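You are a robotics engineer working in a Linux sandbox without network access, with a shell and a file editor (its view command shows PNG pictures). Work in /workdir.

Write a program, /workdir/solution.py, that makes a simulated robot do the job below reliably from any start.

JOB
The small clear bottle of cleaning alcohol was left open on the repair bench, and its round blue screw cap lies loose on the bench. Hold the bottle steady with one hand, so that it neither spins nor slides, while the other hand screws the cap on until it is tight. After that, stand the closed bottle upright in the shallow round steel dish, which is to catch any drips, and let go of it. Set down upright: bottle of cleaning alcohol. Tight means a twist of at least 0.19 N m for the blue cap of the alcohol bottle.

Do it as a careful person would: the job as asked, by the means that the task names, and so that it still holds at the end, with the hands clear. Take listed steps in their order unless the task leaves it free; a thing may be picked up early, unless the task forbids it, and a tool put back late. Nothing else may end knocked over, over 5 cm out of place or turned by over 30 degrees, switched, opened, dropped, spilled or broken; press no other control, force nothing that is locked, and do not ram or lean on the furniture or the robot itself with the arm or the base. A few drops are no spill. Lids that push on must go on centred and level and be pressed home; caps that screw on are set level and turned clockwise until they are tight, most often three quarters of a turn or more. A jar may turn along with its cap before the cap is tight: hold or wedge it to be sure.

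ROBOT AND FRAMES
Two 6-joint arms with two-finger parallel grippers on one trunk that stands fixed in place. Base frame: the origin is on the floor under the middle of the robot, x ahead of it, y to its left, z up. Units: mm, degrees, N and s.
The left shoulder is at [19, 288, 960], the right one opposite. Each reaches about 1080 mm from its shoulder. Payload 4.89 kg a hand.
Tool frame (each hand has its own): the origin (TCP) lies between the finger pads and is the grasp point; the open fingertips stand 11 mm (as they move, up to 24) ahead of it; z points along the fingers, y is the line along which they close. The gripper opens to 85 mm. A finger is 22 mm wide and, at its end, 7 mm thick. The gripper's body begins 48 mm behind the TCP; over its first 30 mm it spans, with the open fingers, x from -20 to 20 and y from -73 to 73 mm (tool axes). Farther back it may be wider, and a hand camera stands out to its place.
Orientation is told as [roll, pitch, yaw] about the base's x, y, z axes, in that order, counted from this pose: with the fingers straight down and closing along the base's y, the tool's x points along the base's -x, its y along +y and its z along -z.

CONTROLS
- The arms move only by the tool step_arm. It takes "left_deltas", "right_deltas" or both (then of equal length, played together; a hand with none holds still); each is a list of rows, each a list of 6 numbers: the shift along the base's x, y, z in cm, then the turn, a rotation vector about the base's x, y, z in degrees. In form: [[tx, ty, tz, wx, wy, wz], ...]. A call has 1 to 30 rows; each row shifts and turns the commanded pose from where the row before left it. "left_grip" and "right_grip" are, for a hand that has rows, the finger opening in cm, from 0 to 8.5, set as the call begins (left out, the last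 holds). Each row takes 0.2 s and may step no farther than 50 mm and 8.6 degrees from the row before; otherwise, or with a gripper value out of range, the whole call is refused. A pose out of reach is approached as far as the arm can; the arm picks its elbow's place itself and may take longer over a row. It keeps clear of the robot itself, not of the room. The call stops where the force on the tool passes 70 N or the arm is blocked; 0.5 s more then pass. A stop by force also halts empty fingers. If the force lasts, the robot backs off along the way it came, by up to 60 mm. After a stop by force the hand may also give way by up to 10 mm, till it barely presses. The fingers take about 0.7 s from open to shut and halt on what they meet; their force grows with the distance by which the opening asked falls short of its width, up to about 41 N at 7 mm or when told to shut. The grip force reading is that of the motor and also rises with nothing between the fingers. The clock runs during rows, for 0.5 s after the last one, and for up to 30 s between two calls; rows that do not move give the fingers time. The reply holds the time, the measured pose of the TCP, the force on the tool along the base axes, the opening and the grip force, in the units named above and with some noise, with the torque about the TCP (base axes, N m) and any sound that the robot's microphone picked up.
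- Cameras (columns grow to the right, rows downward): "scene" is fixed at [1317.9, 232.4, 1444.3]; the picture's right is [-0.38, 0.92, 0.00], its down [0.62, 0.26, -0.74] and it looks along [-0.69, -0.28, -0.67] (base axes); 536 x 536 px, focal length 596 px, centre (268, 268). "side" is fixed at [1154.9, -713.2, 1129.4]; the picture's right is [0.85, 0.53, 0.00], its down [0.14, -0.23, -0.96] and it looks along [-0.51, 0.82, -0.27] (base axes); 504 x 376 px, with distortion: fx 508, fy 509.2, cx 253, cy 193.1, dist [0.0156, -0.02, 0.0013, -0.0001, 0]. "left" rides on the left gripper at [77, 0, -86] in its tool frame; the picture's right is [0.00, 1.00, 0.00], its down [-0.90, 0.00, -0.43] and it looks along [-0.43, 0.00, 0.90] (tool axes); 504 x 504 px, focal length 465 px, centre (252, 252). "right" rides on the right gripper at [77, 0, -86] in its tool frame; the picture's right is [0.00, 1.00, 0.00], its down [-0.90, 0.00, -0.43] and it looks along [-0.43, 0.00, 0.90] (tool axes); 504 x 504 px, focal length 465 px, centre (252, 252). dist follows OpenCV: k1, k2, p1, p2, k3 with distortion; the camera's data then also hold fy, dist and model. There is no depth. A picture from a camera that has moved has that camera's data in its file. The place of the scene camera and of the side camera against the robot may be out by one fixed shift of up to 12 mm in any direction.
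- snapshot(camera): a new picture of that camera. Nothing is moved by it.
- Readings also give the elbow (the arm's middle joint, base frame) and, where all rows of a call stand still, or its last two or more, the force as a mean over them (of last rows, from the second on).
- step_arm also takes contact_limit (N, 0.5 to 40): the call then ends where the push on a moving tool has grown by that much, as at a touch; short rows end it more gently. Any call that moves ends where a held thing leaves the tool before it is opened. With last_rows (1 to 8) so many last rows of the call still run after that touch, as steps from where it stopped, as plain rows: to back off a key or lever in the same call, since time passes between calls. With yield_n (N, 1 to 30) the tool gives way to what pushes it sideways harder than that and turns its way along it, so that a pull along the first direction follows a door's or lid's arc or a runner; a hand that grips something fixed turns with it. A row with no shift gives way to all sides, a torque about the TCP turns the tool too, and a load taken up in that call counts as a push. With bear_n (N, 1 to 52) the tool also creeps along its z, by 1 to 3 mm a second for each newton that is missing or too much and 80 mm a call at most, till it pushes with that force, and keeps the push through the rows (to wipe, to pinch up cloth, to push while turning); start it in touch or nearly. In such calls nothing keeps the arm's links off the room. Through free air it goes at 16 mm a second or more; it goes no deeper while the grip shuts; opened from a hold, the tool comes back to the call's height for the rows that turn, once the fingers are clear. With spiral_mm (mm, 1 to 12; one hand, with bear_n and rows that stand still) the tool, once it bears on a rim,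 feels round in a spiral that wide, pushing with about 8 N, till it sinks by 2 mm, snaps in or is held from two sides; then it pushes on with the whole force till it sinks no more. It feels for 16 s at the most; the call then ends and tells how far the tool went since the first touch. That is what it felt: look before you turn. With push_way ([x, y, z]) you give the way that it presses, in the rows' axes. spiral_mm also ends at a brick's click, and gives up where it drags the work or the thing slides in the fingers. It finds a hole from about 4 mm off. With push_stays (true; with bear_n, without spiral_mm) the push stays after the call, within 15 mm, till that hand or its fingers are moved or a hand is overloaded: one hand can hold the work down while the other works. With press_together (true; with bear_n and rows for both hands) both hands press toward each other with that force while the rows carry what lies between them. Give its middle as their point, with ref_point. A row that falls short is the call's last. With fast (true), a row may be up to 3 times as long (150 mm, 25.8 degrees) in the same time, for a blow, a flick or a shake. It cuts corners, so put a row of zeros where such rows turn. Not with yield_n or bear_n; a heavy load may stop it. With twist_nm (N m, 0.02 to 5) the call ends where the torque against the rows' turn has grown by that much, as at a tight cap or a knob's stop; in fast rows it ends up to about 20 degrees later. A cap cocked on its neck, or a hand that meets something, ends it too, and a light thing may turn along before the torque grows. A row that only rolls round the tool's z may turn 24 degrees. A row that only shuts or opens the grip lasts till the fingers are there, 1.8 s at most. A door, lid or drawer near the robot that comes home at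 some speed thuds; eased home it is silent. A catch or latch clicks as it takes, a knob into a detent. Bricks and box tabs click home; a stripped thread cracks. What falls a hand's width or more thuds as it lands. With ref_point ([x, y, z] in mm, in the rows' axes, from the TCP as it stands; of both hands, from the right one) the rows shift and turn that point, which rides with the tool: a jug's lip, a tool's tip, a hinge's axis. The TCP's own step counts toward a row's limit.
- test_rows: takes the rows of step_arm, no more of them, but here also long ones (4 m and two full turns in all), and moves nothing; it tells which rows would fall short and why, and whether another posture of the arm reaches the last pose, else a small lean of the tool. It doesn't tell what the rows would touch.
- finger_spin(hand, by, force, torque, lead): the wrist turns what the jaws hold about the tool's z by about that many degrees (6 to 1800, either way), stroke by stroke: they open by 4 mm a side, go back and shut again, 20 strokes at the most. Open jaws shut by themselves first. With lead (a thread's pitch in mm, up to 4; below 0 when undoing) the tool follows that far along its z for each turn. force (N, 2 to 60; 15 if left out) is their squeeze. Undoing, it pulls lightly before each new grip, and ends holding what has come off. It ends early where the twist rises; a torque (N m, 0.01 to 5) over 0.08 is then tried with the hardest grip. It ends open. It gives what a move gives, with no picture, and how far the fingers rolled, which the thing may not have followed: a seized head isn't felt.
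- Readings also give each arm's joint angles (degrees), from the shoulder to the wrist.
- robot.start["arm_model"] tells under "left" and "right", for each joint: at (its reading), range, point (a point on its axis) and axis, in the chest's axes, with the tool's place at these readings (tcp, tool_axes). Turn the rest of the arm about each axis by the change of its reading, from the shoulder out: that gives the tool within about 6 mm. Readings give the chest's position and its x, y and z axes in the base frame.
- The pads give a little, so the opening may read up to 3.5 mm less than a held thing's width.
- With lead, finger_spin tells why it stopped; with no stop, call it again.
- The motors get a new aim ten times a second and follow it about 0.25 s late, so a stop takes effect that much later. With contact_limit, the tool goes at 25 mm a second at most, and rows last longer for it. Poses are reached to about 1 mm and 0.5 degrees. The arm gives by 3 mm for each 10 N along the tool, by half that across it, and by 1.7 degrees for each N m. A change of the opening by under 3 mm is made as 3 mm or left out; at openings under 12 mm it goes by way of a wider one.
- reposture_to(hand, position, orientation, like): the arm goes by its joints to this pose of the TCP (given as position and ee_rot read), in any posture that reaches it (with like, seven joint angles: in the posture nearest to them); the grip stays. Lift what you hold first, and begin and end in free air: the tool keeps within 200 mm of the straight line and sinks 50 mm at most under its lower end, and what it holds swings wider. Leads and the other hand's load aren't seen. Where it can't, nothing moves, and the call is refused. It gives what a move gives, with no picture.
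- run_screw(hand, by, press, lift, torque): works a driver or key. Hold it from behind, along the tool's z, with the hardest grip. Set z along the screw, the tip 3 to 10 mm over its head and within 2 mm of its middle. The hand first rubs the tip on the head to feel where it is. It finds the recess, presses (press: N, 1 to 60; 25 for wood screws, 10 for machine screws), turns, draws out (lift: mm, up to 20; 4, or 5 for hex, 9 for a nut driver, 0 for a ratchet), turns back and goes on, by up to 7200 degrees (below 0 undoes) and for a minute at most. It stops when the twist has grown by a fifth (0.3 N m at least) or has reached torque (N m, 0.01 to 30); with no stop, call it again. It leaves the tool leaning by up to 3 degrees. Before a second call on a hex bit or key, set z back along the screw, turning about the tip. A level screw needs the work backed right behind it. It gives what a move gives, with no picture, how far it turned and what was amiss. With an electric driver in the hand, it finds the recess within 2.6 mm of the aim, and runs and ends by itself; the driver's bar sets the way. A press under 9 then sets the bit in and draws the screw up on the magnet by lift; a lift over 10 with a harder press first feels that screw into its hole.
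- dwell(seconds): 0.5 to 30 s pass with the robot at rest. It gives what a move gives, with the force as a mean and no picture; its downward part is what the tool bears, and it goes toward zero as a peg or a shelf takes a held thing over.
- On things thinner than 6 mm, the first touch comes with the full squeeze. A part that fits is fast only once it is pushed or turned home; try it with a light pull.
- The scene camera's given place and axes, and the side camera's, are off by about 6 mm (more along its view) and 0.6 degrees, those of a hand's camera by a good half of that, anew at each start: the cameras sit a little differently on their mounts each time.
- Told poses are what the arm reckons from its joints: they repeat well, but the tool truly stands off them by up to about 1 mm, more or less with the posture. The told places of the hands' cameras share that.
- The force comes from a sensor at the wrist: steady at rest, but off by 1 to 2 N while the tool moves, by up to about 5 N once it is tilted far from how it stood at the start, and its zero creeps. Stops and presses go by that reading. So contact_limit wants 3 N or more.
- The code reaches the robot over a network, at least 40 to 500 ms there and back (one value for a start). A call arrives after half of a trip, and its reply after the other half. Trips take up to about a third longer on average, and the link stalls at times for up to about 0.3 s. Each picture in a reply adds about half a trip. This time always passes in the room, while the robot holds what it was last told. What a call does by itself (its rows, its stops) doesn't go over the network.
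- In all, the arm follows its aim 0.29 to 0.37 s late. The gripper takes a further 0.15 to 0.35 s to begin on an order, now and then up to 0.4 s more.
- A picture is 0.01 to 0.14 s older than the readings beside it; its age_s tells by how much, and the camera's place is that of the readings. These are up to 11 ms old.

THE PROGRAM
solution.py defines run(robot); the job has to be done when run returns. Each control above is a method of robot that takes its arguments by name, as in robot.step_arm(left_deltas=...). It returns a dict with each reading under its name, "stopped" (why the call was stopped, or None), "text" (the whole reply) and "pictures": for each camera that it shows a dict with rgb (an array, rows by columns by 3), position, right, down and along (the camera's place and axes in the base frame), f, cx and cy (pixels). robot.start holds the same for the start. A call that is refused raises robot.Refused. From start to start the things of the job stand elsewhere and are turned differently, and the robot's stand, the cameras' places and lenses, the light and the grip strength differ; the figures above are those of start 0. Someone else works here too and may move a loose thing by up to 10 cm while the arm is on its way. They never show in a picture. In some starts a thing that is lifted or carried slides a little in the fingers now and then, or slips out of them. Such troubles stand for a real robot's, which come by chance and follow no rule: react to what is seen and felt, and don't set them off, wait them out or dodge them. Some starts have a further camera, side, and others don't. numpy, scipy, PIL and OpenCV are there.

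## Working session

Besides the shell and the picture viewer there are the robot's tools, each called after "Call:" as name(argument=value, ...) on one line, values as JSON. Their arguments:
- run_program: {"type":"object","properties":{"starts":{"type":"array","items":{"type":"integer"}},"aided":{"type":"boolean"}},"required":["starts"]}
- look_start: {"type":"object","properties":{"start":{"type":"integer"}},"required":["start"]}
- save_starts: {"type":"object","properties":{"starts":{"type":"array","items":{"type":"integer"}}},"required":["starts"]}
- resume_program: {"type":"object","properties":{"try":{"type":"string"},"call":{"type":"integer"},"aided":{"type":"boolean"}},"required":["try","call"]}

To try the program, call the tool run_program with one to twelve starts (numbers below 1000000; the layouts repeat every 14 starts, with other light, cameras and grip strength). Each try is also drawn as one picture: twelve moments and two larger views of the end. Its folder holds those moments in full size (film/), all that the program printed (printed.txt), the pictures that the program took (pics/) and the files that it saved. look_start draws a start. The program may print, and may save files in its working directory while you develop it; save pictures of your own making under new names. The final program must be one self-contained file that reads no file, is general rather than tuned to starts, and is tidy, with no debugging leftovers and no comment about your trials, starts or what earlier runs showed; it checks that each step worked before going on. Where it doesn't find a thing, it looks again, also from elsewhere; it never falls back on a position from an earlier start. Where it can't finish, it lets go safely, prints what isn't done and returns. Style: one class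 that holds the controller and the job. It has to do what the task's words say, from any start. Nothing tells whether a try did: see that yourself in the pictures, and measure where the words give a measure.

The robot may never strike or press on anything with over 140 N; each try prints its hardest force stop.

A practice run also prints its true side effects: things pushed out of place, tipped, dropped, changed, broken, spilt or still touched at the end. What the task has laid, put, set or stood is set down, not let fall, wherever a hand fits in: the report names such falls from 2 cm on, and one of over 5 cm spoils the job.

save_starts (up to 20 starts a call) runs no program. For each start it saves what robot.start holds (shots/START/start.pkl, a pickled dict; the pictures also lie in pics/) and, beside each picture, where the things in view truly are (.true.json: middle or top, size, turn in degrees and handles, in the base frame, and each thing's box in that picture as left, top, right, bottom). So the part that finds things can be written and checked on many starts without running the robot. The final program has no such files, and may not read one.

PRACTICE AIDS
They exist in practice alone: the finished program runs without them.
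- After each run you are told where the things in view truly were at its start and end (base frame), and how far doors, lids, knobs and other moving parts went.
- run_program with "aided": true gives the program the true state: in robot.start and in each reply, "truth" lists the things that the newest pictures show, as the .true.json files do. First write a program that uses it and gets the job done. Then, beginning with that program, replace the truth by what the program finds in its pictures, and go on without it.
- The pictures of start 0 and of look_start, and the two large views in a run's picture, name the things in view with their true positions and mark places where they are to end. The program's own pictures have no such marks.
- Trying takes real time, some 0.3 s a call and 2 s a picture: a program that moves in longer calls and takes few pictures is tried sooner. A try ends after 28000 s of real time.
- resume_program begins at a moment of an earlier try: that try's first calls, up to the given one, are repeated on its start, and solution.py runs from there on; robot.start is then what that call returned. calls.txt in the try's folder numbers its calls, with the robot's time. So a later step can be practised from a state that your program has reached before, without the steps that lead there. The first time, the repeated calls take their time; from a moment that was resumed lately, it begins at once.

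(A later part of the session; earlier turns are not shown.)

Call:
run_program(starts=[66,67,68,69,70,71,72,73,74,75,76,77])

```text
start 66: the program ran to its end; ended at 137 s after 96 calls; force stops 0; side effects: none; picture: runs/029_start66/film.png
truly, at the start (base frame, mm): bottle of cleaning alcohol middle [785.0, 50.0, 810.0], turned -160.0 degrees; steel screw dish middle [918.0, -51.0, 772.0], turned 32.0 degrees; white cotton wipe middle [644.0, -243.0, 760.0], its own corners [[608.0, -204.0, 760.0], [609.0, -275.0, 760.0], [679.0, -282.0, 760.0], [678.0, -211.0, 760.0]], 100% lying open; blue cap of the alcohol bottle middle [712.0, -130.0, 766.0], turned -90.0 degrees; brown power board middle [852.0, -230.0, 773.0], turned -82.0 degrees; glass rinsing cup middle [1022.0, -230.0, 785.0], turned -90.0 degrees
truly, at the end (base frame, mm): bottle of cleaning alcohol middle [916.0, -47.0, 814.0], turned -161.0 degrees; steel screw dish middle [918.0, -51.0, 772.0], turned 32.0 degrees; blue cap of the alcohol bottle middle [916.0, -47.0, 860.0], turned 19.0 degrees; brown power board middle [852.0, -230.0, 773.0], turned -82.0 degrees; white cotton wipe middle [644.0, -243.0, 760.0], its own corners [[608.0, -204.0, 760.0], [609.0, -275.0, 760.0], [679.0, -282.0, 760.0], [678.0, -211.0, 760.0]], 100% lying open; glass rinsing cup middle [1022.0, -230.0, 785.0], turned -90.0 degrees; white diffuser plate middle [977.0, 305.0, 761.0], turned 0.0 degrees; brown capacitor middle [1164.0, -50.0, 853.0], turned 0.0 degrees; brown capacitor middle [1172.0, -78.0, 853.0], turned 0.0 degrees; small drawer marked CAPS 400V middle [1188.0, -78.0, 855.0], slid to 0.0 (shut 0.0, open 110.0); small drawer marked SCREWS middle [1188.0, -78.0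, 799.0], slid to 0.0 (shut 0.0, open 110.0); small drawer marked FUSES middle [1188.0, -78.0, 911.0], slid to 0.0 (shut 0.0, open 110.0); small drawer marked SPACERS middle [1188.0, -190.0, 855.0], slid to 0.0 (shut 0.0, open 110.0); small drawer marked DUDS middle [1188.0, -302.0, 855.0], slid to 0.0 (shut 0.0, open 110.0); small drawer marked CLIPS middle [1188.0, -190.0, 799.0], slid to 0.0 (shut 0.0, open 110.0); small parts cabinet middle [1195.0, -190.0, 884.0], turned -90.0 degrees
truly, parts that move: small drawer marked SCREWS slides from 0 (shut) to 110 (open) mm: 0 at the start, 0 to 0 on the way, 0 at the end; small drawer marked CAPS 400V slides from 0 (shut) to 110 (open) mm: 0 at the start, 0 to 0 on the way, 0 at the end; small drawer marked FUSES slides from 0 (shut) to 110 (open) mm: 0 at the start, 0 to 0 on the way, 0 at the end; small drawer marked SPACERS slides from 0 (shut) to 110 (open) mm: 0 at the start, 0 to 0 on the way, 0 at the end; small drawer marked DUDS slides from 0 (shut) to 110 (open) mm: 0 at the start, 0 to 0 on the way, 0 at the end; small drawer marked CLIPS slides from 0 (shut) to 110 (open) mm: 0 at the start, 0 to 0 on the way, 0 at the end; small drawer marked CAPS 35V slides from 0 (shut) to 110 (open) mm: 0 at the start, 0 to 0 on the way, 0 at the end
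Done: the cap is tight and the bottle stands in the dish.

start 67: the program ran to its end; ended at 127 s after 99 calls; force stops 0; side effects: none; picture: runs/029_start67/film.png
truly, at the start (base frame, mm): bottle of cleaning alcohol middle [835.0, 65.0, 810.0], turned 71.0 degrees; steel screw dish middle [965.0, 25.0, 772.0], turned 88.0 degrees; white cotton wipe middle [694.0, -193.0, 760.0], its own corners [[658.0, -154.0, 760.0], [659.0, -225.0, 760.0], [729.0, -232.0, 760.0], [728.0, -161.0, 760.0]], 100% lying open; blue cap of the alcohol bottle middle [761.0, -80.0, 766.0], turned -90.0 degrees; brown power board middle [901.0, -180.0, 773.0], turned -82.0 degrees
truly, at the end (base frame, mm): bottle of cleaning alcohol middle [965.0, 24.0, 814.0], turned 73.0 degrees; steel screw dish middle [965.0, 25.0, 772.0], turned 88.0 degrees; blue cap of the alcohol bottle middle [965.0, 24.0, 860.0], turned 12.0 degrees; brown power board middle [901.0, -180.0, 773.0], turned -82.0 degrees; white cotton wipe middle [694.0, -193.0, 760.0], its own corners [[658.0, -154.0, 760.0], [659.0, -225.0, 760.0], [729.0, -232.0, 760.0], [728.0, -161.0, 760.0]], 100% lying open; glass rinsing cup middle [1071.0, -180.0, 785.0], turned -90.0 degrees; white diffuser plate middle [1026.0, 355.0, 761.0], turned 0.0 degrees; brown capacitor middle [1214.0, 0.0, 853.0], turned 0.0 degrees; small drawer marked CAPS 400V middle [1238.0, -28.0, 855.0], slid to 0.0 (shut 0.0, open 110.0); small drawer marked LENSES middle [1238.0, -140.0, 911.0], slid to 0.0 (shut 0.0, open 110.0); small drawer marked SCREWS middle [1238.0, -28.0, 799.0], slid to 0.0 (shut 0.0, open 110.0); small drawer marked FUSES middle [1238.0, -28.0, 911.0], slid to 0.0 (shut 0.0, open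 110.0); small drawer marked SPACERS middle [1238.0, -140.0, 855.0], slid to 0.0 (shut 0.0, open 110.0); small parts cabinet middle [1245.0, -140.0, 884.0], turned -90.0 degrees; small drawer marked DUDS middle [1238.0, -252.0, 855.0], slid to 0.0 (shut 0.0, open 110.0); small drawer marked CLIPS middle [1238.0, -140.0, 799.0], slid to 0.0 (shut 0.0, open 110.0)
truly, parts that move: small drawer marked SCREWS slides from 0 (shut) to 110 (open) mm: 0 at the start, 0 to 0 on the way, 0 at the end; small drawer marked CAPS 400V slides from 0 (shut) to 110 (open) mm: 0 at the start, 0 to 0 on the way, 0 at the end; small drawer marked FUSES slides from 0 (shut) to 110 (open) mm: 0 at the start, 0 to 0 on the way, 0 at the end; small drawer marked SPACERS slides from 0 (shut) to 110 (open) mm: 0 at the start, 0 to 0 on the way, 0 at the end; small drawer marked DUDS slides from 0 (shut) to 110 (open) mm: 0 at the start, 0 to 0 on the way, 0 at the end; small drawer marked CLIPS slides from 0 (shut) to 110 (open) mm: 0 at the start, 0 to 0 on the way, 0 at the end; small drawer marked CAPS 35V slides from 0 (shut) to 110 (open) mm: 0 at the start, 0 to 0 on the way, 0 at the end; small drawer marked LENSES slides from 0 (shut) to 110 (open) mm: 0 at the start, 0 to 0 on the way, 0 at the end
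Done: the cap is tight and the bottle stands in the dish.

start 68: the program ran to its end; ended at 133 s after 96 calls; force stops 0; side effects: none; picture: runs/029_start68/film.png
truly, at the start (base frame, mm): bottle of cleaning alcohol middle [789.0, -8.0, 810.0], turned -48.0 degrees; steel screw dish middle [950.0, -48.0, 772.0], turned 73.0 degrees; white cotton wipe middle [694.0, -243.0, 760.0], its own corners [[658.0, -204.0, 760.0], [659.0, -275.0, 760.0], [730.0, -282.0, 760.0], [728.0, -211.0, 760.0]], 100% lying open; blue cap of the alcohol bottle middle [765.0, -130.0, 766.0], turned -90.0 degrees; brown power board middle [905.0, -230.0, 773.0], turned -82.0 degrees
truly, at the end (base frame, mm): bottle of cleaning alcohol middle [948.0, -46.0, 814.0], turned -51.0 degrees; steel screw dish middle [950.0, -48.0, 772.0], turned 73.0 degrees; blue cap of the alcohol bottle middle [948.0, -46.0, 860.0], turned 31.0 degrees; brown power board middle [905.0, -230.0, 773.0], turned -82.0 degrees; white cotton wipe middle [694.0, -243.0, 760.0], its own corners [[658.0, -204.0, 760.0], [659.0, -275.0, 760.0], [730.0, -282.0, 760.0], [728.0, -211.0, 760.0]], 100% lying open; glass rinsing cup middle [1075.0, -230.0, 785.0], turned -90.0 degrees; white diffuser plate middle [1030.0, 305.0, 761.0], turned 0.0 degrees; small drawer marked CAPS 400V middle [1238.0, -78.0, 855.0], slid to 0.0 (shut 0.0, open 110.0); small drawer marked SCREWS middle [1238.0, -78.0, 799.0], slid to 0.0 (shut 0.0, open 110.0); small drawer marked LENSES middle [1238.0, -190.0, 911.0], slid to 0.0 (shut 0.0, open 110.0); small drawer marked FUSES middle [1238.0, -78.0, 911.0], slid to 0.0 (shut 0.0, open 110.0); small drawer marked SPACERS middle [1238.0, -190.0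, 855.0], slid to 0.0 (shut 0.0, open 110.0); small drawer marked DUDS middle [1238.0, -302.0, 855.0], slid to 0.0 (shut 0.0, open 110.0)
truly, parts that move: small drawer marked SPACERS slides from 0 (shut) to 110 (open) mm: 0 at the start, 0 to 0 on the way, 0 at the end; small drawer marked DUDS slides from 0 (shut) to 110 (open) mm: 0 at the start, 0 to 0 on the way, 0 at the end; small drawer marked CAPS 400V slides from 0 (shut) to 110 (open) mm: 0 at the start, 0 to 0 on the way, 0 at the end; small drawer marked SCREWS slides from 0 (shut) to 110 (open) mm: 0 at the start, 0 to 0 on the way, 0 at the end; small drawer marked CLIPS slides from 0 (shut) to 110 (open) mm: 0 at the start, 0 to 0 on the way, 0 at the end; small drawer marked CAPS 35V slides from 0 (shut) to 110 (open) mm: 0 at the start, 0 to 0 on the way, 0 at the end; small drawer marked FUSES slides from 0 (shut) to 110 (open) mm: 0 at the start, 0 to 0 on the way, 0 at the end; small drawer marked LENSES slides from 0 (shut) to 110 (open) mm: 0 at the start, 0 to 0 on the way, 0 at the end
Done: the cap is tight and the bottle stands in the dish.

start 69: the program ran to its end; ended at 130 s after 82 calls; force stops 0; side effects: none; picture: runs/029_start69/film.png
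truly, at the start (base frame, mm): bottle of cleaning alcohol middle [675.0, 24.0, 810.0], turned 25.0 degrees; steel screw dish middle [869.0, 48.0, 772.0], turned 68.0 degrees; white cotton wipe middle [644.0, -193.0, 760.0], its own corners [[608.0, -154.0, 760.0], [609.0, -225.0, 760.0], [679.0, -232.0, 760.0], [678.0, -161.0, 760.0]], 100% lying open; brown power board middle [786.0, -180.0, 773.0], turned -82.0 degrees; blue cap of the alcohol bottle middle [646.0, -80.0, 766.0], turned -90.0 degrees; glass rinsing cup middle [956.0, -180.0, 785.0], turned -90.0 degrees
truly, at the end (base frame, mm): bottle of cleaning alcohol middle [873.0, 46.0, 814.0], turned 32.0 degrees; steel screw dish middle [869.0, 48.0, 772.0], turned 68.0 degrees; blue cap of the alcohol bottle middle [873.0, 46.0, 860.0], turned 27.0 degrees; brown power board middle [786.0, -180.0, 773.0], turned -82.0 degrees; white diffuser plate middle [911.0, 355.0, 761.0], turned 0.0 degrees; white cotton wipe middle [644.0, -193.0, 760.0], its own corners [[608.0, -154.0, 760.0], [609.0, -225.0, 760.0], [679.0, -232.0, 760.0], [678.0, -161.0, 760.0]], 100% lying open; glass rinsing cup middle [956.0, -180.0, 785.0], turned -90.0 degrees; small drawer marked CAPS 400V middle [1188.0, -28.0, 855.0], slid to 0.0 (shut 0.0, open 110.0)
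truly, parts that move: small drawer marked CAPS 400V slides from 0 (shut) to 110 (open) mm: 0 at the start, 0 to 0 on the way, 0 at the end; small drawer marked SCREWS slides from 0 (shut) to 110 (open) mm: 0 at the start, 0 to 0 on the way, 0 at the end; small drawer marked SPACERS slides from 0 (shut) to 110 (open) mm: 0 at the start, 0 to 0 on the way, 0 at the end; small drawer marked CLIPS slides from 0 (shut) to 110 (open) mm: 0 at the start, 0 to 0 on the way, 0 at the end; small drawer marked DUDS slides from 0 (shut) to 110 (open) mm: 0 at the start, 0 to 0 on the way, 0 at the end; small drawer marked CAPS 35V slides from 0 (shut) to 110 (open) mm: 0 at the start, 0 to 0 on the way, 0 at the end; small drawer marked CELLS slides from 0 (shut) to 110 (open) mm: 0 at the start, 0 to 0 on the way, 0 at the end
Done: the cap is tight and the bottle stands in the dish.

start 70: the program ran to its end; ended at 143 s after 76 calls; force stops 0; side effects: none; picture: runs/029_start70/film.png
truly, at the start (base frame, mm): bottle of cleaning alcohol middle [828.0, -79.0, 810.0], turned 68.0 degrees; steel screw dish middle [992.0, 13.0, 772.0], turned 59.0 degrees; white cotton wipe middle [644.0, -243.0, 760.0], its own corners [[608.0, -204.0, 760.0], [609.0, -275.0, 760.0], [679.0, -282.0, 760.0], [678.0, -211.0, 760.0]], 100% lying open; blue cap of the alcohol bottle middle [760.0, -130.0, 766.0], turned -90.0 degrees
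truly, at the end (base frame, mm): bottle of cleaning alcohol middle [995.0, 11.0, 814.0], turned 112.0 degrees; steel screw dish middle [992.0, 13.0, 772.0], turned 59.0 degrees; blue cap of the alcohol bottle middle [995.0, 11.0, 860.0], turned 90.0 degrees; brown power board middle [900.0, -230.0, 773.0], turned -82.0 degrees; white diffuser plate middle [1025.0, 305.0, 761.0], turned 0.0 degrees; small drawer marked FEET middle [1188.0, -190.0, 967.0], slid to 0.0 (shut 0.0, open 110.0); small drawer marked RESISTORS middle [1188.0, -78.0, 967.0], slid to 0.0 (shut 0.0, open 110.0); glass rinsing cup middle [1070.0, -230.0, 785.0], turned -90.0 degrees; small drawer marked LENSES middle [1188.0, -190.0, 911.0], slid to 0.0 (shut 0.0, open 110.0); brown capacitor middle [1172.0, -78.0, 853.0], turned 0.0 degrees; small drawer marked FUSES middle [1188.0, -78.0, 911.0], slid to 0.0 (shut 0.0, open 110.0); small drawer marked CAPS 400V middle [1188.0, -78.0, 855.0], slid to 0.0 (shut 0.0, open 110.0); small drawer marked SCREWS middle [1188.0, -78.0, 799.0], slid to 0.0 (shut 0.0, open 110.0); small drawer marked SPACERS middle [1188.0, -190.0, 855.0], slid to 0.0 (shut 0.0, open 110.0); small drawer marked CELLS middle [1188.0, -302.0, 911.0], slid to 0.0 (shut 0.0, open 110.0); small parts cabinet middle [1195.0, -190.0, 884.0], turned -90.0 degrees
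truly, parts that move: small drawer marked FUSES slides from 0 (shut) to 110 (open) mm: 0 at the start, 0 to 0 on the way, 0 at the end; small drawer marked SCREWS slides from 0 (shut) to 110 (open) mm: 0 at the start, 0 to 0 on the way, 0 at the end; small drawer marked CAPS 400V slides from 0 (shut) to 110 (open) mm: 0 at the start, 0 to 0 on the way, 0 at the end; small drawer marked RESISTORS slides from 0 (shut) to 110 (open) mm: 0 at the start, 0 to 0 on the way, 0 at the end; small drawer marked CLIPS slides from 0 (shut) to 110 (open) mm: 0 at the start, 0 to 0 on the way, 0 at the end; small drawer marked SPACERS slides from 0 (shut) to 110 (open) mm: 0 at the start, 0 to 0 on the way, 0 at the end; small drawer marked LENSES slides from 0 (shut) to 110 (open) mm: 0 at the start, 0 to 0 on the way, 0 at the end; small drawer marked FEET slides from 0 (shut) to 110 (open) mm: 0 at the start, 0 to 0 on the way, 0 at the end
Done: the cap is tight and the bottle stands in the dish.

start 71: the program ran to its end; ended at 156 s after 85 calls; force stops 0; side effects: none; picture: runs/029_start71/film.png
truly, at the start (base frame, mm): bottle of cleaning alcohol middle [723.0, -55.0, 810.0], turned 10.0 degrees; steel screw dish middle [957.0, -70.0, 772.0], turned 68.0 degrees; white cotton wipe middle [644.0, -243.0, 760.0], its own corners [[608.0, -204.0, 760.0], [609.0, -275.0, 760.0], [679.0, -282.0, 760.0], [678.0, -211.0, 760.0]], 100% lying open; brown power board middle [810.0, -262.0, 773.0], turned -82.0 degrees; blue cap of the alcohol bottle middle [670.0, -162.0, 766.0], turned -90.0 degrees; glass rinsing cup middle [980.0, -262.0, 785.0], turned -90.0 degrees
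truly, at the end (base frame, mm): bottle of cleaning alcohol middle [959.0, -68.0, 814.0], turned 20.0 degrees; steel screw dish middle [957.0, -70.0, 772.0], turned 68.0 degrees; blue cap of the alcohol bottle middle [959.0, -68.0, 860.0], turned 39.0 degrees; brown power board middle [810.0, -262.0, 773.0], turned -82.0 degrees; glass rinsing cup middle [980.0, -262.0, 785.0], turned -90.0 degrees; white diffuser plate middle [935.0, 273.0, 761.0], turned 0.0 degrees; white cotton wipe middle [644.0, -243.0, 760.0], its own corners [[608.0, -204.0, 760.0], [609.0, -275.0, 760.0], [679.0, -282.0, 760.0], [678.0, -211.0, 760.0]], 100% lying open; brown capacitor middle [1172.0, -78.0, 853.0], turned 0.0 degrees; small drawer marked FEET middle [1188.0, -190.0, 967.0], slid to 0.0 (shut 0.0, open 110.0); small drawer marked CAPS 400V middle [1188.0, -78.0, 855.0], slid to 0.0 (shut 0.0, open 110.0); small drawer marked SALVAGE middle [1188.0, -302.0, 967.0], slid to 0.0 (shut 0.0, open 110.0); small drawer marked SCREWS middle [1188.0, -78.0, 799.0], slid to 0.0 (shut 0.0, open 110.0); small drawer marked FUSES middle [1188.0, -78.0, 911.0], slid to 0.0 (shut 0.0, open 110.0); small drawer marked LENSES middle [1188.0, -190.0, 911.0], slid to 0.0 (shut 0.0, open 110.0); small drawer marked CELLS middle [1188.0, -302.0, 911.0], slid to 0.0 (shut 0.0, open 110.0); small drawer marked RESISTORS middle [1188.0, -78.0, 967.0], slid to 0.0 (shut 0.0, open 110.0)
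truly, parts that move: small drawer marked FEET slides from 0 (shut) to 110 (open) mm: 0 at the start, 0 to 0 on the way, 0 at the end; small drawer marked SALVAGE slides from 0 (shut) to 110 (open) mm: 0 at the start, 0 to 0 on the way, 0 at the end; small drawer marked LENSES slides from 0 (shut) to 110 (open) mm: 0 at the start, 0 to 0 on the way, 0 at the end; small drawer marked CELLS slides from 0 (shut) to 110 (open) mm: 0 at the start, 0 to 0 on the way, 0 at the end; small drawer marked RESISTORS slides from 0 (shut) to 110 (open) mm: 0 at the start, 0 to 0 on the way, 0 at the end; small drawer marked SPACERS slides from 0 (shut) to 110 (open) mm: 0 at the start, 0 to 0 on the way, 0 at the end; small drawer marked FUSES slides from 0 (shut) to 110 (open) mm: 0 at the start, 0 to 0 on the way, 0 at the end; small drawer marked DUDS slides from 0 (shut) to 110 (open) mm: 0 at the start, 0 to 0 on the way, 0 at the end
Done: the cap is tight and the bottle stands in the dish.

start 72: the program ran to its end; ended at 152 s after 101 calls; force stops 0; side effects: none; picture: runs/029_start72/film.png
truly, at the start (base frame, mm): bottle of cleaning alcohol middle [920.0, -41.0, 810.0], turned 40.0 degrees; steel screw dish middle [1020.0, 83.0, 772.0], turned -23.0 degrees; white cotton wipe middle [644.0, -193.0, 760.0], its own corners [[608.0, -154.0, 760.0], [609.0, -225.0, 760.0], [679.0, -232.0, 760.0], [678.0, -161.0, 760.0]], 100% lying open; blue cap of the alcohol bottle middle [756.0, -80.0, 766.0], turned -90.0 degrees; brown power board middle [896.0, -180.0, 773.0], turned -82.0 degrees
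truly, at the end (base frame, mm): bottle of cleaning alcohol middle [1022.0, 83.0, 814.0], turned 74.0 degrees; steel screw dish middle [1020.0, 83.0, 772.0], turned -23.0 degrees; blue cap of the alcohol bottle middle [1022.0, 83.0, 860.0], turned 111.0 degrees; white diffuser plate middle [1021.0, 355.0, 761.0], turned 0.0 degrees; brown power board middle [896.0, -180.0, 773.0], turned -82.0 degrees; brown capacitor middle [1172.0, -28.0, 853.0], turned 0.0 degrees; small drawer marked FEET middle [1188.0, -140.0, 967.0], slid to 0.0 (shut 0.0, open 110.0); small drawer marked RESISTORS middle [1188.0, -28.0, 967.0], slid to 0.0 (shut 0.0, open 110.0); small drawer marked CAPS 400V middle [1188.0, -28.0, 855.0], slid to 0.0 (shut 0.0, open 110.0); small drawer marked SCREWS middle [1188.0, -28.0, 799.0], slid to 0.0 (shut 0.0, open 110.0); glass rinsing cup middle [1066.0, -180.0, 785.0], turned -90.0 degrees; small drawer marked FUSES middle [1188.0, -28.0, 911.0], slid to 0.0 (shut 0.0, open 110.0); small drawer marked LENSES middle [1188.0, -140.0, 911.0], slid to 0.0 (shut 0.0, open 110.0); small drawer marked SALVAGE middle [1188.0, -252.0, 967.0], slid to 0.0 (shut 0.0, open 110.0); small drawer marked SPACERS middle [1188.0, -140.0, 855.0], slid to 0.0 (shut 0.0, open 110.0); small drawer marked CELLS middle [1188.0, -252.0, 911.0], slid to 0.0 (shut 0.0, open 110.0)
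truly, parts that move: small drawer marked FUSES slides from 0 (shut) to 110 (open) mm: 0 at the start, 0 to 0 on the way, 0 at the end; small drawer marked RESISTORS slides from 0 (shut) to 110 (open) mm: 0 at the start, 0 to 0 on the way, 0 at the end; small drawer marked CAPS 400V slides from 0 (shut) to 110 (open) mm: 0 at the start, 0 to 0 on the way, 0 at the end; small drawer marked SCREWS slides from 0 (shut) to 110 (open) mm: 0 at the start, 0 to 0 on the way, 0 at the end; small drawer marked LENSES slides from 0 (shut) to 110 (open) mm: 0 at the start, 0 to 0 on the way, 0 at the end; small drawer marked FEET slides from 0 (shut) to 110 (open) mm: 0 at the start, 0 to 0 on the way, 0 at the end; small drawer marked SPACERS slides from 0 (shut) to 110 (open) mm: 0 at the start, 0 to 0 on the way, 0 at the end; small drawer marked CLIPS slides from 0 (shut) to 110 (open) mm: 0 at the start, 0 to 0 on the way, 0 at the end
Done: the cap is tight and the bottle stands in the dish.

start 73: the program ran to its end; ended at 114 s after 81 calls; force stops 0; side effects: none; picture: runs/029_start73/film.png
truly, at the start (base frame, mm): bottle of cleaning alcohol middle [737.0, 147.0, 810.0], turned -65.0 degrees; steel screw dish middle [940.0, 76.0, 772.0], turned -22.0 degrees; white cotton wipe middle [644.0, -193.0, 760.0], its own corners [[608.0, -154.0, 760.0], [609.0, -225.0, 760.0], [679.0, -232.0, 760.0], [678.0, -161.0, 760.0]], 100% lying open; blue cap of the alcohol bottle middle [670.0, -42.0, 766.0], turned -90.0 degrees; brown power board middle [810.0, -142.0, 773.0], turned -82.0 degrees; white diffuser plate middle [935.0, 393.0, 761.0], turned 0.0 degrees; glass rinsing cup middle [980.0, -142.0, 785.0], turned -90.0 degrees
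truly, at the end (base frame, mm): bottle of cleaning alcohol middle [942.0, 78.0, 814.0], turned -65.0 degrees; steel screw dish middle [940.0, 76.0, 772.0], turned -22.0 degrees; blue cap of the alcohol bottle middle [942.0, 78.0, 860.0], turned 3.0 degrees; brown power board middle [810.0, -142.0, 773.0], turned -82.0 degrees; glass rinsing cup middle [980.0, -142.0, 785.0], turned -90.0 degrees; white diffuser plate middle [935.0, 393.0, 761.0], turned 0.0 degrees; white cotton wipe middle [644.0, -193.0, 760.0], its own corners [[608.0, -154.0, 760.0], [609.0, -225.0, 760.0], [679.0, -232.0, 760.0], [678.0, -161.0, 760.0]], 100% lying open; small drawer marked FUSES middle [1188.0, -28.0, 911.0], slid to 0.0 (shut 0.0, open 110.0); small drawer marked LENSES middle [1188.0, -140.0, 911.0], slid to 0.0 (shut 0.0, open 110.0); small drawer marked CAPS 400V middle [1188.0, -28.0, 855.0], slid to 0.0 (shut 0.0, open 110.0); small drawer marked SCREWS middle [1188.0, -28.0, 799.0], slid to 0.0 (shut 0.0, open 110.0); small drawer marked SPACERS middle [1188.0, -140.0, 855.0], slid to 0.0 (shut 0.0, open 110.0); small parts cabinet middle [1195.0, -140.0, 884.0], turned -90.0 degrees; small drawer marked CLIPS middle [1188.0, -140.0, 799.0], slid to 0.0 (shut 0.0, open 110.0)
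truly, parts that move: top drawer of the chest slides from 0 (shut) to 380 (open) mm: 0 at the start, 0 to 0 on the way, 0 at the end; small drawer marked CAPS 400V slides from 0 (shut) to 110 (open) mm: 0 at the start, 0 to 0 on the way, 0 at the end; small drawer marked SCREWS slides from 0 (shut) to 110 (open) mm: 0 at the start, 0 to 0 on the way, 0 at the end; small drawer marked CLIPS slides from 0 (shut) to 110 (open) mm: 0 at the start, 0 to 0 on the way, 0 at the end; small drawer marked FUSES slides from 0 (shut) to 110 (open) mm: 0 at the start, 0 to 0 on the way, 0 at the end; small drawer marked SPACERS slides from 0 (shut) to 110 (open) mm: 0 at the start, 0 to 0 on the way, 0 at the end; small drawer marked DUDS slides from 0 (shut) to 110 (open) mm: 0 at the start, 0 to 0 on the way, 0 at the end; small drawer marked CAPS 35V slides from 0 (shut) to 110 (open) mm: 0 at the start, 0 to 0 on the way, 0 at the end
Done: the cap is tight and the bottle stands in the dish.

start 74: the program ran to its end; ended at 115 s after 86 calls; force stops 0; side effects: none; picture: runs/029_start74/film.png
truly, at the start (base frame, mm): bottle of cleaning alcohol middle [676.0, 75.0, 810.0], turned 59.0 degrees; steel screw dish middle [974.0, 104.0, 772.0], turned 68.0 degrees; white cotton wipe middle [594.0, -143.0, 760.0], its own corners [[558.0, -104.0, 760.0], [559.0, -175.0, 760.0], [629.0, -182.0, 760.0], [628.0, -111.0, 760.0]], 100% lying open; blue cap of the alcohol bottle middle [588.0, -30.0, 766.0], turned -90.0 degrees; brown power board middle [728.0, -130.0, 773.0], turned -82.0 degrees; white diffuser plate middle [853.0, 405.0, 761.0], turned 0.0 degrees; glass rinsing cup middle [898.0, -130.0, 785.0], turned -90.0 degrees
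truly, at the end (base frame, mm): bottle of cleaning alcohol middle [977.0, 106.0, 814.0], turned 70.0 degrees; steel screw dish middle [974.0, 104.0, 772.0], turned 68.0 degrees; blue cap of the alcohol bottle middle [977.0, 106.0, 860.0], turned 45.0 degrees; white diffuser plate middle [853.0, 405.0, 761.0], turned 0.0 degrees; glass rinsing cup middle [898.0, -130.0, 785.0], turned -90.0 degrees; small drawer marked FEET middle [1138.0, -90.0, 967.0], slid to 0.0 (shut 0.0, open 110.0); small drawer marked RESISTORS middle [1138.0, 22.0, 967.0], slid to 0.0 (shut 0.0, open 110.0); brown capacitor middle [1122.0, 22.0, 853.0], turned 0.0 degrees; small drawer marked LENSES middle [1138.0, -90.0, 911.0], slid to 0.0 (shut 0.0, open 110.0); intact glass fuse middle [1128.0, 22.0, 903.0], turned 0.0 degrees; small drawer marked CAPS 400V middle [1138.0, 22.0, 855.0], slid to 0.0 (shut 0.0, open 110.0); small drawer marked FUSES middle [1138.0, 22.0, 911.0], slid to 0.0 (shut 0.0, open 110.0); brown power board middle [728.0, -130.0, 773.0], turned -82.0 degrees; small drawer marked SCREWS middle [1138.0, 22.0, 799.0], slid to 0.0 (shut 0.0, open 110.0); small drawer marked SALVAGE middle [1138.0, -202.0, 967.0], slid to 0.0 (shut 0.0, open 110.0); small drawer marked SPACERS middle [1138.0, -90.0, 855.0], slid to 0.0 (shut 0.0, open 110.0)
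truly, parts that move: small drawer marked FEET slides from 0 (shut) to 110 (open) mm: 0 at the start, 0 to 0 on the way, 0 at the end; small drawer marked RESISTORS slides from 0 (shut) to 110 (open) mm: 0 at the start, 0 to 0 on the way, 0 at the end; small drawer marked LENSES slides from 0 (shut) to 110 (open) mm: 0 at the start, 0 to 0 on the way, 0 at the end; small drawer marked FUSES slides from 0 (shut) to 110 (open) mm: 0 at the start, 0 to 0 on the way, 0 at the end; small drawer marked SALVAGE slides from 0 (shut) to 110 (open) mm: 0 at the start, 0 to 0 on the way, 0 at the end; small drawer marked SPACERS slides from 0 (shut) to 110 (open) mm: 0 at the start, 0 to 0 on the way, 0 at the end; small drawer marked CELLS slides from 0 (shut) to 110 (open) mm: 0 at the start, 0 to 0 on the way, 0 at the end; small drawer marked CAPS 400V slides from 0 (shut) to 110 (open) mm: 0 at the start, 0 to 0 on the way, 0 at the end
Done: the cap is tight and the bottle stands in the dish.

start 75: the program ran to its end; ended at 129 s after 84 calls; force stops 0; side effects: none; picture: runs/029_start75/film.png
truly, at the start (base frame, mm): bottle of cleaning alcohol middle [688.0, 134.0, 810.0], turned -85.0 degrees; steel screw dish middle [875.0, 107.0, 772.0], turned 17.0 degrees; white cotton wipe middle [644.0, -143.0, 760.0], its own corners [[608.0, -104.0, 760.0], [609.0, -175.0, 760.0], [679.0, -182.0, 760.0], [678.0, -111.0, 760.0]], 100% lying open; blue cap of the alcohol bottle middle [670.0, 2.0, 766.0], turned -90.0 degrees; brown power board middle [810.0, -98.0, 773.0], turned -82.0 degrees
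truly, at the end (base frame, mm): bottle of cleaning alcohol middle [875.0, 108.0, 814.0], turned -81.0 degrees; steel screw dish middle [875.0, 107.0, 772.0], turned 17.0 degrees; blue cap of the alcohol bottle middle [875.0, 108.0, 860.0], turned 4.0 degrees; brown power board middle [810.0, -98.0, 773.0], turned -82.0 degrees; white cotton wipe middle [644.0, -143.0, 760.0], its own corners [[608.0, -104.0, 760.0], [609.0, -175.0, 760.0], [679.0, -182.0, 760.0], [678.0, -111.0, 760.0]], 100% lying open; glass rinsing cup middle [980.0, -98.0, 785.0], turned -90.0 degrees; white diffuser plate middle [935.0, 437.0, 761.0], turned 0.0 degrees
truly, parts that move: small drawer marked CAPS 400V slides from 0 (shut) to 110 (open) mm: 0 at the start, 0 to 0 on the way, 0 at the end; small drawer marked SCREWS slides from 0 (shut) to 110 (open) mm: 0 at the start, 0 to 0 on the way, 0 at the end; small drawer marked SPACERS slides from 0 (shut) to 110 (open) mm: 0 at the start, 0 to 0 on the way, 0 at the end; small drawer marked CLIPS slides from 0 (shut) to 110 (open) mm: 0 at the start, 0 to 0 on the way, 0 at the end; small drawer marked DUDS slides from 0 (shut) to 110 (open) mm: 0 at the start, 0 to 0 on the way, 0 at the end; small drawer marked CAPS 35V slides from 0 (shut) to 110 (open) mm: 0 at the start, 0 to 0 on the way, 0 at the end
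Done: the cap is tight and the bottle stands in the dish.

start 76: the program ran to its end; ended at 112 s after 81 calls; force stops 0; side effects: none; picture: runs/029_start76/film.png
truly, at the start (base frame, mm): bottle of cleaning alcohol middle [716.0, 16.0, 810.0], turned -157.0 degrees; steel screw dish middle [930.0, 19.0, 772.0], turned 72.0 degrees; white cotton wipe middle [644.0, -193.0, 760.0], its own corners [[608.0, -154.0, 760.0], [609.0, -225.0, 760.0], [679.0, -232.0, 760.0], [678.0, -161.0, 760.0]], 100% lying open; brown power board middle [778.0, -180.0, 773.0], turned -82.0 degrees; blue cap of the alcohol bottle middle [638.0, -80.0, 766.0], turned -90.0 degrees; glass rinsing cup middle [948.0, -180.0, 785.0], turned -90.0 degrees
truly, at the end (base frame, mm): bottle of cleaning alcohol middle [932.0, 16.0, 814.0], turned -151.0 degrees; steel screw dish middle [930.0, 19.0, 772.0], turned 72.0 degrees; blue cap of the alcohol bottle middle [932.0, 16.0, 860.0], turned 50.0 degrees; brown power board middle [778.0, -180.0, 773.0], turned -82.0 degrees; glass rinsing cup middle [948.0, -180.0, 785.0], turned -90.0 degrees; white diffuser plate middle [903.0, 355.0, 761.0], turned 0.0 degrees; white cotton wipe middle [644.0, -193.0, 760.0], its own corners [[608.0, -154.0, 760.0], [609.0, -225.0, 760.0], [679.0, -232.0, 760.0], [678.0, -161.0, 760.0]], 100% lying open; brown capacitor middle [1164.0, 0.0, 853.0], turned 0.0 degrees; small drawer marked FEET middle [1188.0, -140.0, 967.0], slid to 0.0 (shut 0.0, open 110.0); brown capacitor middle [1172.0, -28.0, 853.0], turned 0.0 degrees; small drawer marked CAPS 400V middle [1188.0, -28.0, 855.0], slid to 0.0 (shut 0.0, open 110.0); small drawer marked SCREWS middle [1188.0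, -28.0, 799.0], slid to 0.0 (shut 0.0, open 110.0); small drawer marked LENSES middle [1188.0, -140.0, 911.0], slid to 0.0 (shut 0.0, open 110.0); small drawer marked FUSES middle [1188.0, -28.0, 911.0], slid to 0.0 (shut 0.0, open 110.0); small drawer marked RESISTORS middle [1188.0, -28.0, 967.0], slid to 0.0 (shut 0.0, open 110.0); small drawer marked SPACERS middle [1188.0, -140.0, 855.0], slid to 0.0 (shut 0.0, open 110.0)
truly, parts that move: small drawer marked FEET slides from 0 (shut) to 110 (open) mm: 0 at the start, 0 to 0 on the way, 0 at the end; small drawer marked LENSES slides from 0 (shut) to 110 (open) mm: 0 at the start, 0 to 0 on the way, 0 at the end; small drawer marked RESISTORS slides from 0 (shut) to 110 (open) mm: 0 at the start, 0 to 0 on the way, 0 at the end; small drawer marked FUSES slides from 0 (shut) to 110 (open) mm: 0 at the start, 0 to 0 on the way, 0 at the end; small drawer marked CLIPS slides from 0 (shut) to 110 (open) mm: 0 at the start, 0 to 0 on the way, 0 at the end; small drawer marked CAPS 400V slides from 0 (shut) to 110 (open) mm: 0 at the start, 0 to 0 on the way, 0 at the end; small drawer marked SPACERS slides from 0 (shut) to 110 (open) mm: 0 at the start, 0 to 0 on the way, 0 at the end; small drawer marked DUDS slides from 0 (shut) to 110 (open) mm: 0 at the start, 0 to 0 on the way, 0 at the end
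Done: the cap is tight and the bottle stands in the dish.

start 77: the program ran to its end; ended at 135 s after 86 calls; force stops 0; side effects: none; picture: runs/029_start77/film.png
truly, at the start (base frame, mm): bottle of cleaning alcohol middle [740.0, 139.0, 810.0], turned 120.0 degrees; steel screw dish middle [979.0, 94.0, 772.0], turned 69.0 degrees; white cotton wipe middle [644.0, -143.0, 760.0], its own corners [[608.0, -104.0, 760.0], [609.0, -175.0, 760.0], [679.0, -182.0, 760.0], [678.0, -111.0, 760.0]], 100% lying open; blue cap of the alcohol bottle middle [670.0, 39.0, 766.0], turned -90.0 degrees; brown power board middle [810.0, -61.0, 773.0], turned -82.0 degrees; white diffuser plate middle [935.0, 474.0, 761.0], turned 0.0 degrees
truly, at the end (base frame, mm): bottle of cleaning alcohol middle [980.0, 95.0, 814.0], turned 124.0 degrees; steel screw dish middle [979.0, 94.0, 772.0], turned 69.0 degrees; blue cap of the alcohol bottle middle [980.0, 95.0, 860.0], turned 56.0 degrees; brown power board middle [810.0, -61.0, 773.0], turned -82.0 degrees; glass rinsing cup middle [980.0, -61.0, 785.0], turned -90.0 degrees; brown capacitor middle [1164.0, 50.0, 853.0], turned 0.0 degrees; small drawer marked FEET middle [1188.0, -90.0, 967.0], slid to 0.0 (shut 0.0, open 110.0); brown capacitor middle [1172.0, 22.0, 853.0], turned 0.0 degrees; small drawer marked RESISTORS middle [1188.0, 22.0, 967.0], slid to 0.0 (shut 0.0, open 110.0); small drawer marked LENSES middle [1188.0, -90.0, 911.0], slid to 0.0 (shut 0.0, open 110.0); small drawer marked CAPS 400V middle [1188.0, 22.0, 855.0], slid to 0.0 (shut 0.0, open 110.0); small drawer marked SCREWS middle [1188.0, 22.0, 799.0], slid to 0.0 (shut 0.0, open 110.0); white diffuser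 plate middle [935.0, 474.0, 761.0], turned 0.0 degrees; small drawer marked FUSES middle [1188.0, 22.0, 911.0], slid to 0.0 (shut 0.0, open 110.0); small drawer marked SALVAGE middle [1188.0, -202.0, 967.0], slid to 0.0 (shut 0.0, open 110.0); white cotton wipe middle [644.0, -143.0, 760.0], its own corners [[608.0, -104.0, 760.0], [609.0, -175.0, 760.0], [679.0, -182.0, 760.0], [678.0, -111.0, 760.0]], 100% lying open
truly, parts that move: small drawer marked FEET slides from 0 (shut) to 110 (open) mm: 0 at the start, 0 to 0 on the way, 0 at the end; small drawer marked RESISTORS slides from 0 (shut) to 110 (open) mm: 0 at the start, 0 to 0 on the way, 0 at the end; small drawer marked LENSES slides from 0 (shut) to 110 (open) mm: 0 at the start, 0 to 0 on the way, 0 at the end; small drawer marked FUSES slides from 0 (shut) to 110 (open) mm: 0 at the start, 0 to 0 on the way, 0 at the end; small drawer marked SALVAGE slides from 0 (shut) to 110 (open) mm: 0 at the start, 0 to 0 on the way, 0 at the end; small drawer marked SPACERS slides from 0 (shut) to 110 (open) mm: 0 at the start, 0 to 0 on the way, 0 at the end; small drawer marked CELLS slides from 0 (shut) to 110 (open) mm: 0 at the start, 0 to 0 on the way, 0 at the end; small drawer marked CAPS 400V slides from 0 (shut) to 110 (open) mm: 0 at the start, 0 to 0 on the way, 0 at the end
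Done: the cap is tight and the bottle stands in the dish.
```

```bash
cd /workdir; md5sum solution.py; wc -l solution.py; ls runs | grep '^029'; for d in runs/029_*; do echo "== $d $(wc -l < $d/calls.txt)"; cat $d/printed.txt | head -20; done
```

```text
b4f07303e75d7992e4266e4372010e84  solution.py
966 solution.py
029_start66
029_start67
029_start68
029_start69
029_start70
029_start71
029_start72
029_start73
029_start74
029_start75
029_start76
029_start77
== runs/029_start66 96
Done: the cap is tight and the bottle stands in the dish.
== runs/029_start67 99
Done: the cap is tight and the bottle stands in the dish.
== runs/029_start68 96
Done: the cap is tight and the bottle stands in the dish.
== runs/029_start69 82
Done: the cap is tight and the bottle stands in the dish.
== runs/029_start70 76
Done: the cap is tight and the bottle stands in the dish.
== runs/029_start71 85
Done: the cap is tight and the bottle stands in the dish.
== runs/029_start72 101
Done: the cap is tight and the bottle stands in the dish.
== runs/029_start73 81
Done: the cap is tight and the bottle stands in the dish.
== runs/029_start74 86
Done: the cap is tight and the bottle stands in the dish.
== runs/029_start75 84
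Done: the cap is tight and the bottle stands in the dish.
== runs/029_start76 81
Done: the cap is tight and the bottle stands in the dish.
== runs/029_start77 86
Done: the cap is tight and the bottle stands in the dish.
```

```bash
cd /workdir; ls runs/029_start66 runs/029_start66/pics; cut -c1-220 runs/029_start66/calls.txt
```

```text
runs/029_start66:
calls.txt
film
film.png
pics
printed.txt
solution.py

runs/029_start66/pics:
000_left.json
000_left.png
000_right.json
000_right.png
000_scene.json
000_scene.png
000_side.json
000_side.png
002_right.json
002_right.png
005_right.json
005_right.png
006_left.json
006_left.png
007_right.json
007_right.png
009_left.json
009_left.png
012_left.json
012_left.png
014_left.json
014_left.png
016_left.json
016_left.png
019_left.json
019_left.png
020_left.json
020_left.png
021_left.json
021_left.png
022_right.json
022_right.png
028_right.json
028_right.png
031_right.json
031_right.png
038_left.json
038_left.png
039_left.json
039_left.png
040_right.json
040_right.png
046_right.json
046_right.png
049_right.json
049_right.png
060_left.json
060_left.png
062_left.json
062_left.png
066_left.json
066_left.png
071_right.json
071_right.png
090_left.json
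090_left.png
095_right.json
095_right.png
097_left.json
097_left.png
098_right.json
098_right.png
101_left.json
101_left.png
102_right.json
102_right.png
104_left.json
104_left.png
105_right.json
105_right.png
108_left.json
108_left.png
109_right.json
109_right.png
115_right.json
115_right.png
116_right.json
116_right.png
1 3.8 s reposture_to
2 3.9 s snapshot
3 6.1 s step_arm
4 6.2 s snapshot
5 6.4 s snapshot
6 7.2 s snapshot
7 9.6 s step_arm
8 9.7 s snapshot
9 11.8 s step_arm
10 11.9 s snapshot
11 13.9 s step_arm
12 14.0 s snapshot
13 16.5 s step_arm
14 16.6 s snapshot
15 19.7 s step_arm
16 19.8 s snapshot
17 20.1 s snapshot
18 20.9 s snapshot
19 21.2 s snapshot
20 23.2 s step_arm
21 25.4 s step_arm
22 27.8 s step_arm
23 29.4 s step_arm
24 29.4 s snapshot
25 31.1 s step_arm
26 31.2 s snapshot
27 32.6 s step_arm
28 35.0 s step_arm
29 36.2 s step_arm
30 38.1 s step_arm
31 39.9 s step_arm
32 40.0 s snapshot
33 40.8 s snapshot
34 41.1 s snapshot
35 43.3 s step_arm
36 44.7 s step_arm
37 45.9 s step_arm
38 47.5 s step_arm
39 47.6 s snapshot
40 49.2 s step_arm
41 49.4 s snapshot
42 50.8 s step_arm
43 53.2 s step_arm
44 54.4 s step_arm
45 56.0 s step_arm
46 58.0 s step_arm
47 59.2 s step_arm
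48 61.8 s step_arm
49 63.6 s step_arm
50 63.7 s snapshot
51 65.6 s step_arm
52 65.7 s snapshot
53 68.3 s step_arm
54 69.9 s step_arm
55 70.0 s snapshot
56 71.8 s dwell
57 73.2 s step_arm
58 74.4 s step_arm
59 74.5 s snapshot
60 76.1 s step_arm
61 77.9 s step_arm
62 84.7 s step_arm
63 86.3 s step_arm
64 87.9 s step_arm
65 89.5 s step_arm
66 91.1 s step_arm
67 92.7 s step_arm
68 94.3 s step_arm
69 95.9 s step_arm
70 97.0 s dwell
71 99.4 s step_arm
72 100.5 s dwell
73 102.1 s step_arm
74 102.2 s snapshot
75 104.4 s step_arm
76 106.4 s step_arm
77 109.0 s step_arm
78 109.1 s snapshot
79 111.7 s step_arm
80 111.8 s snapshot
81 112.6 s snapshot
82 116.8 s step_arm
83 116.9 s snapshot
84 117.7 s snapshot
85 120.4 s step_arm
86 120.5 s snapshot
87 121.3 s snapshot
88 125.0 s step_arm
89 125.1 s snapshot
90 126.0 s snapshot
91 129.7 s step_arm
92 131.5 s step_arm
93 133.5 s step_arm
94 134.8 s step_arm
95 134.9 s snapshot
96 137.0 s snapshot
```

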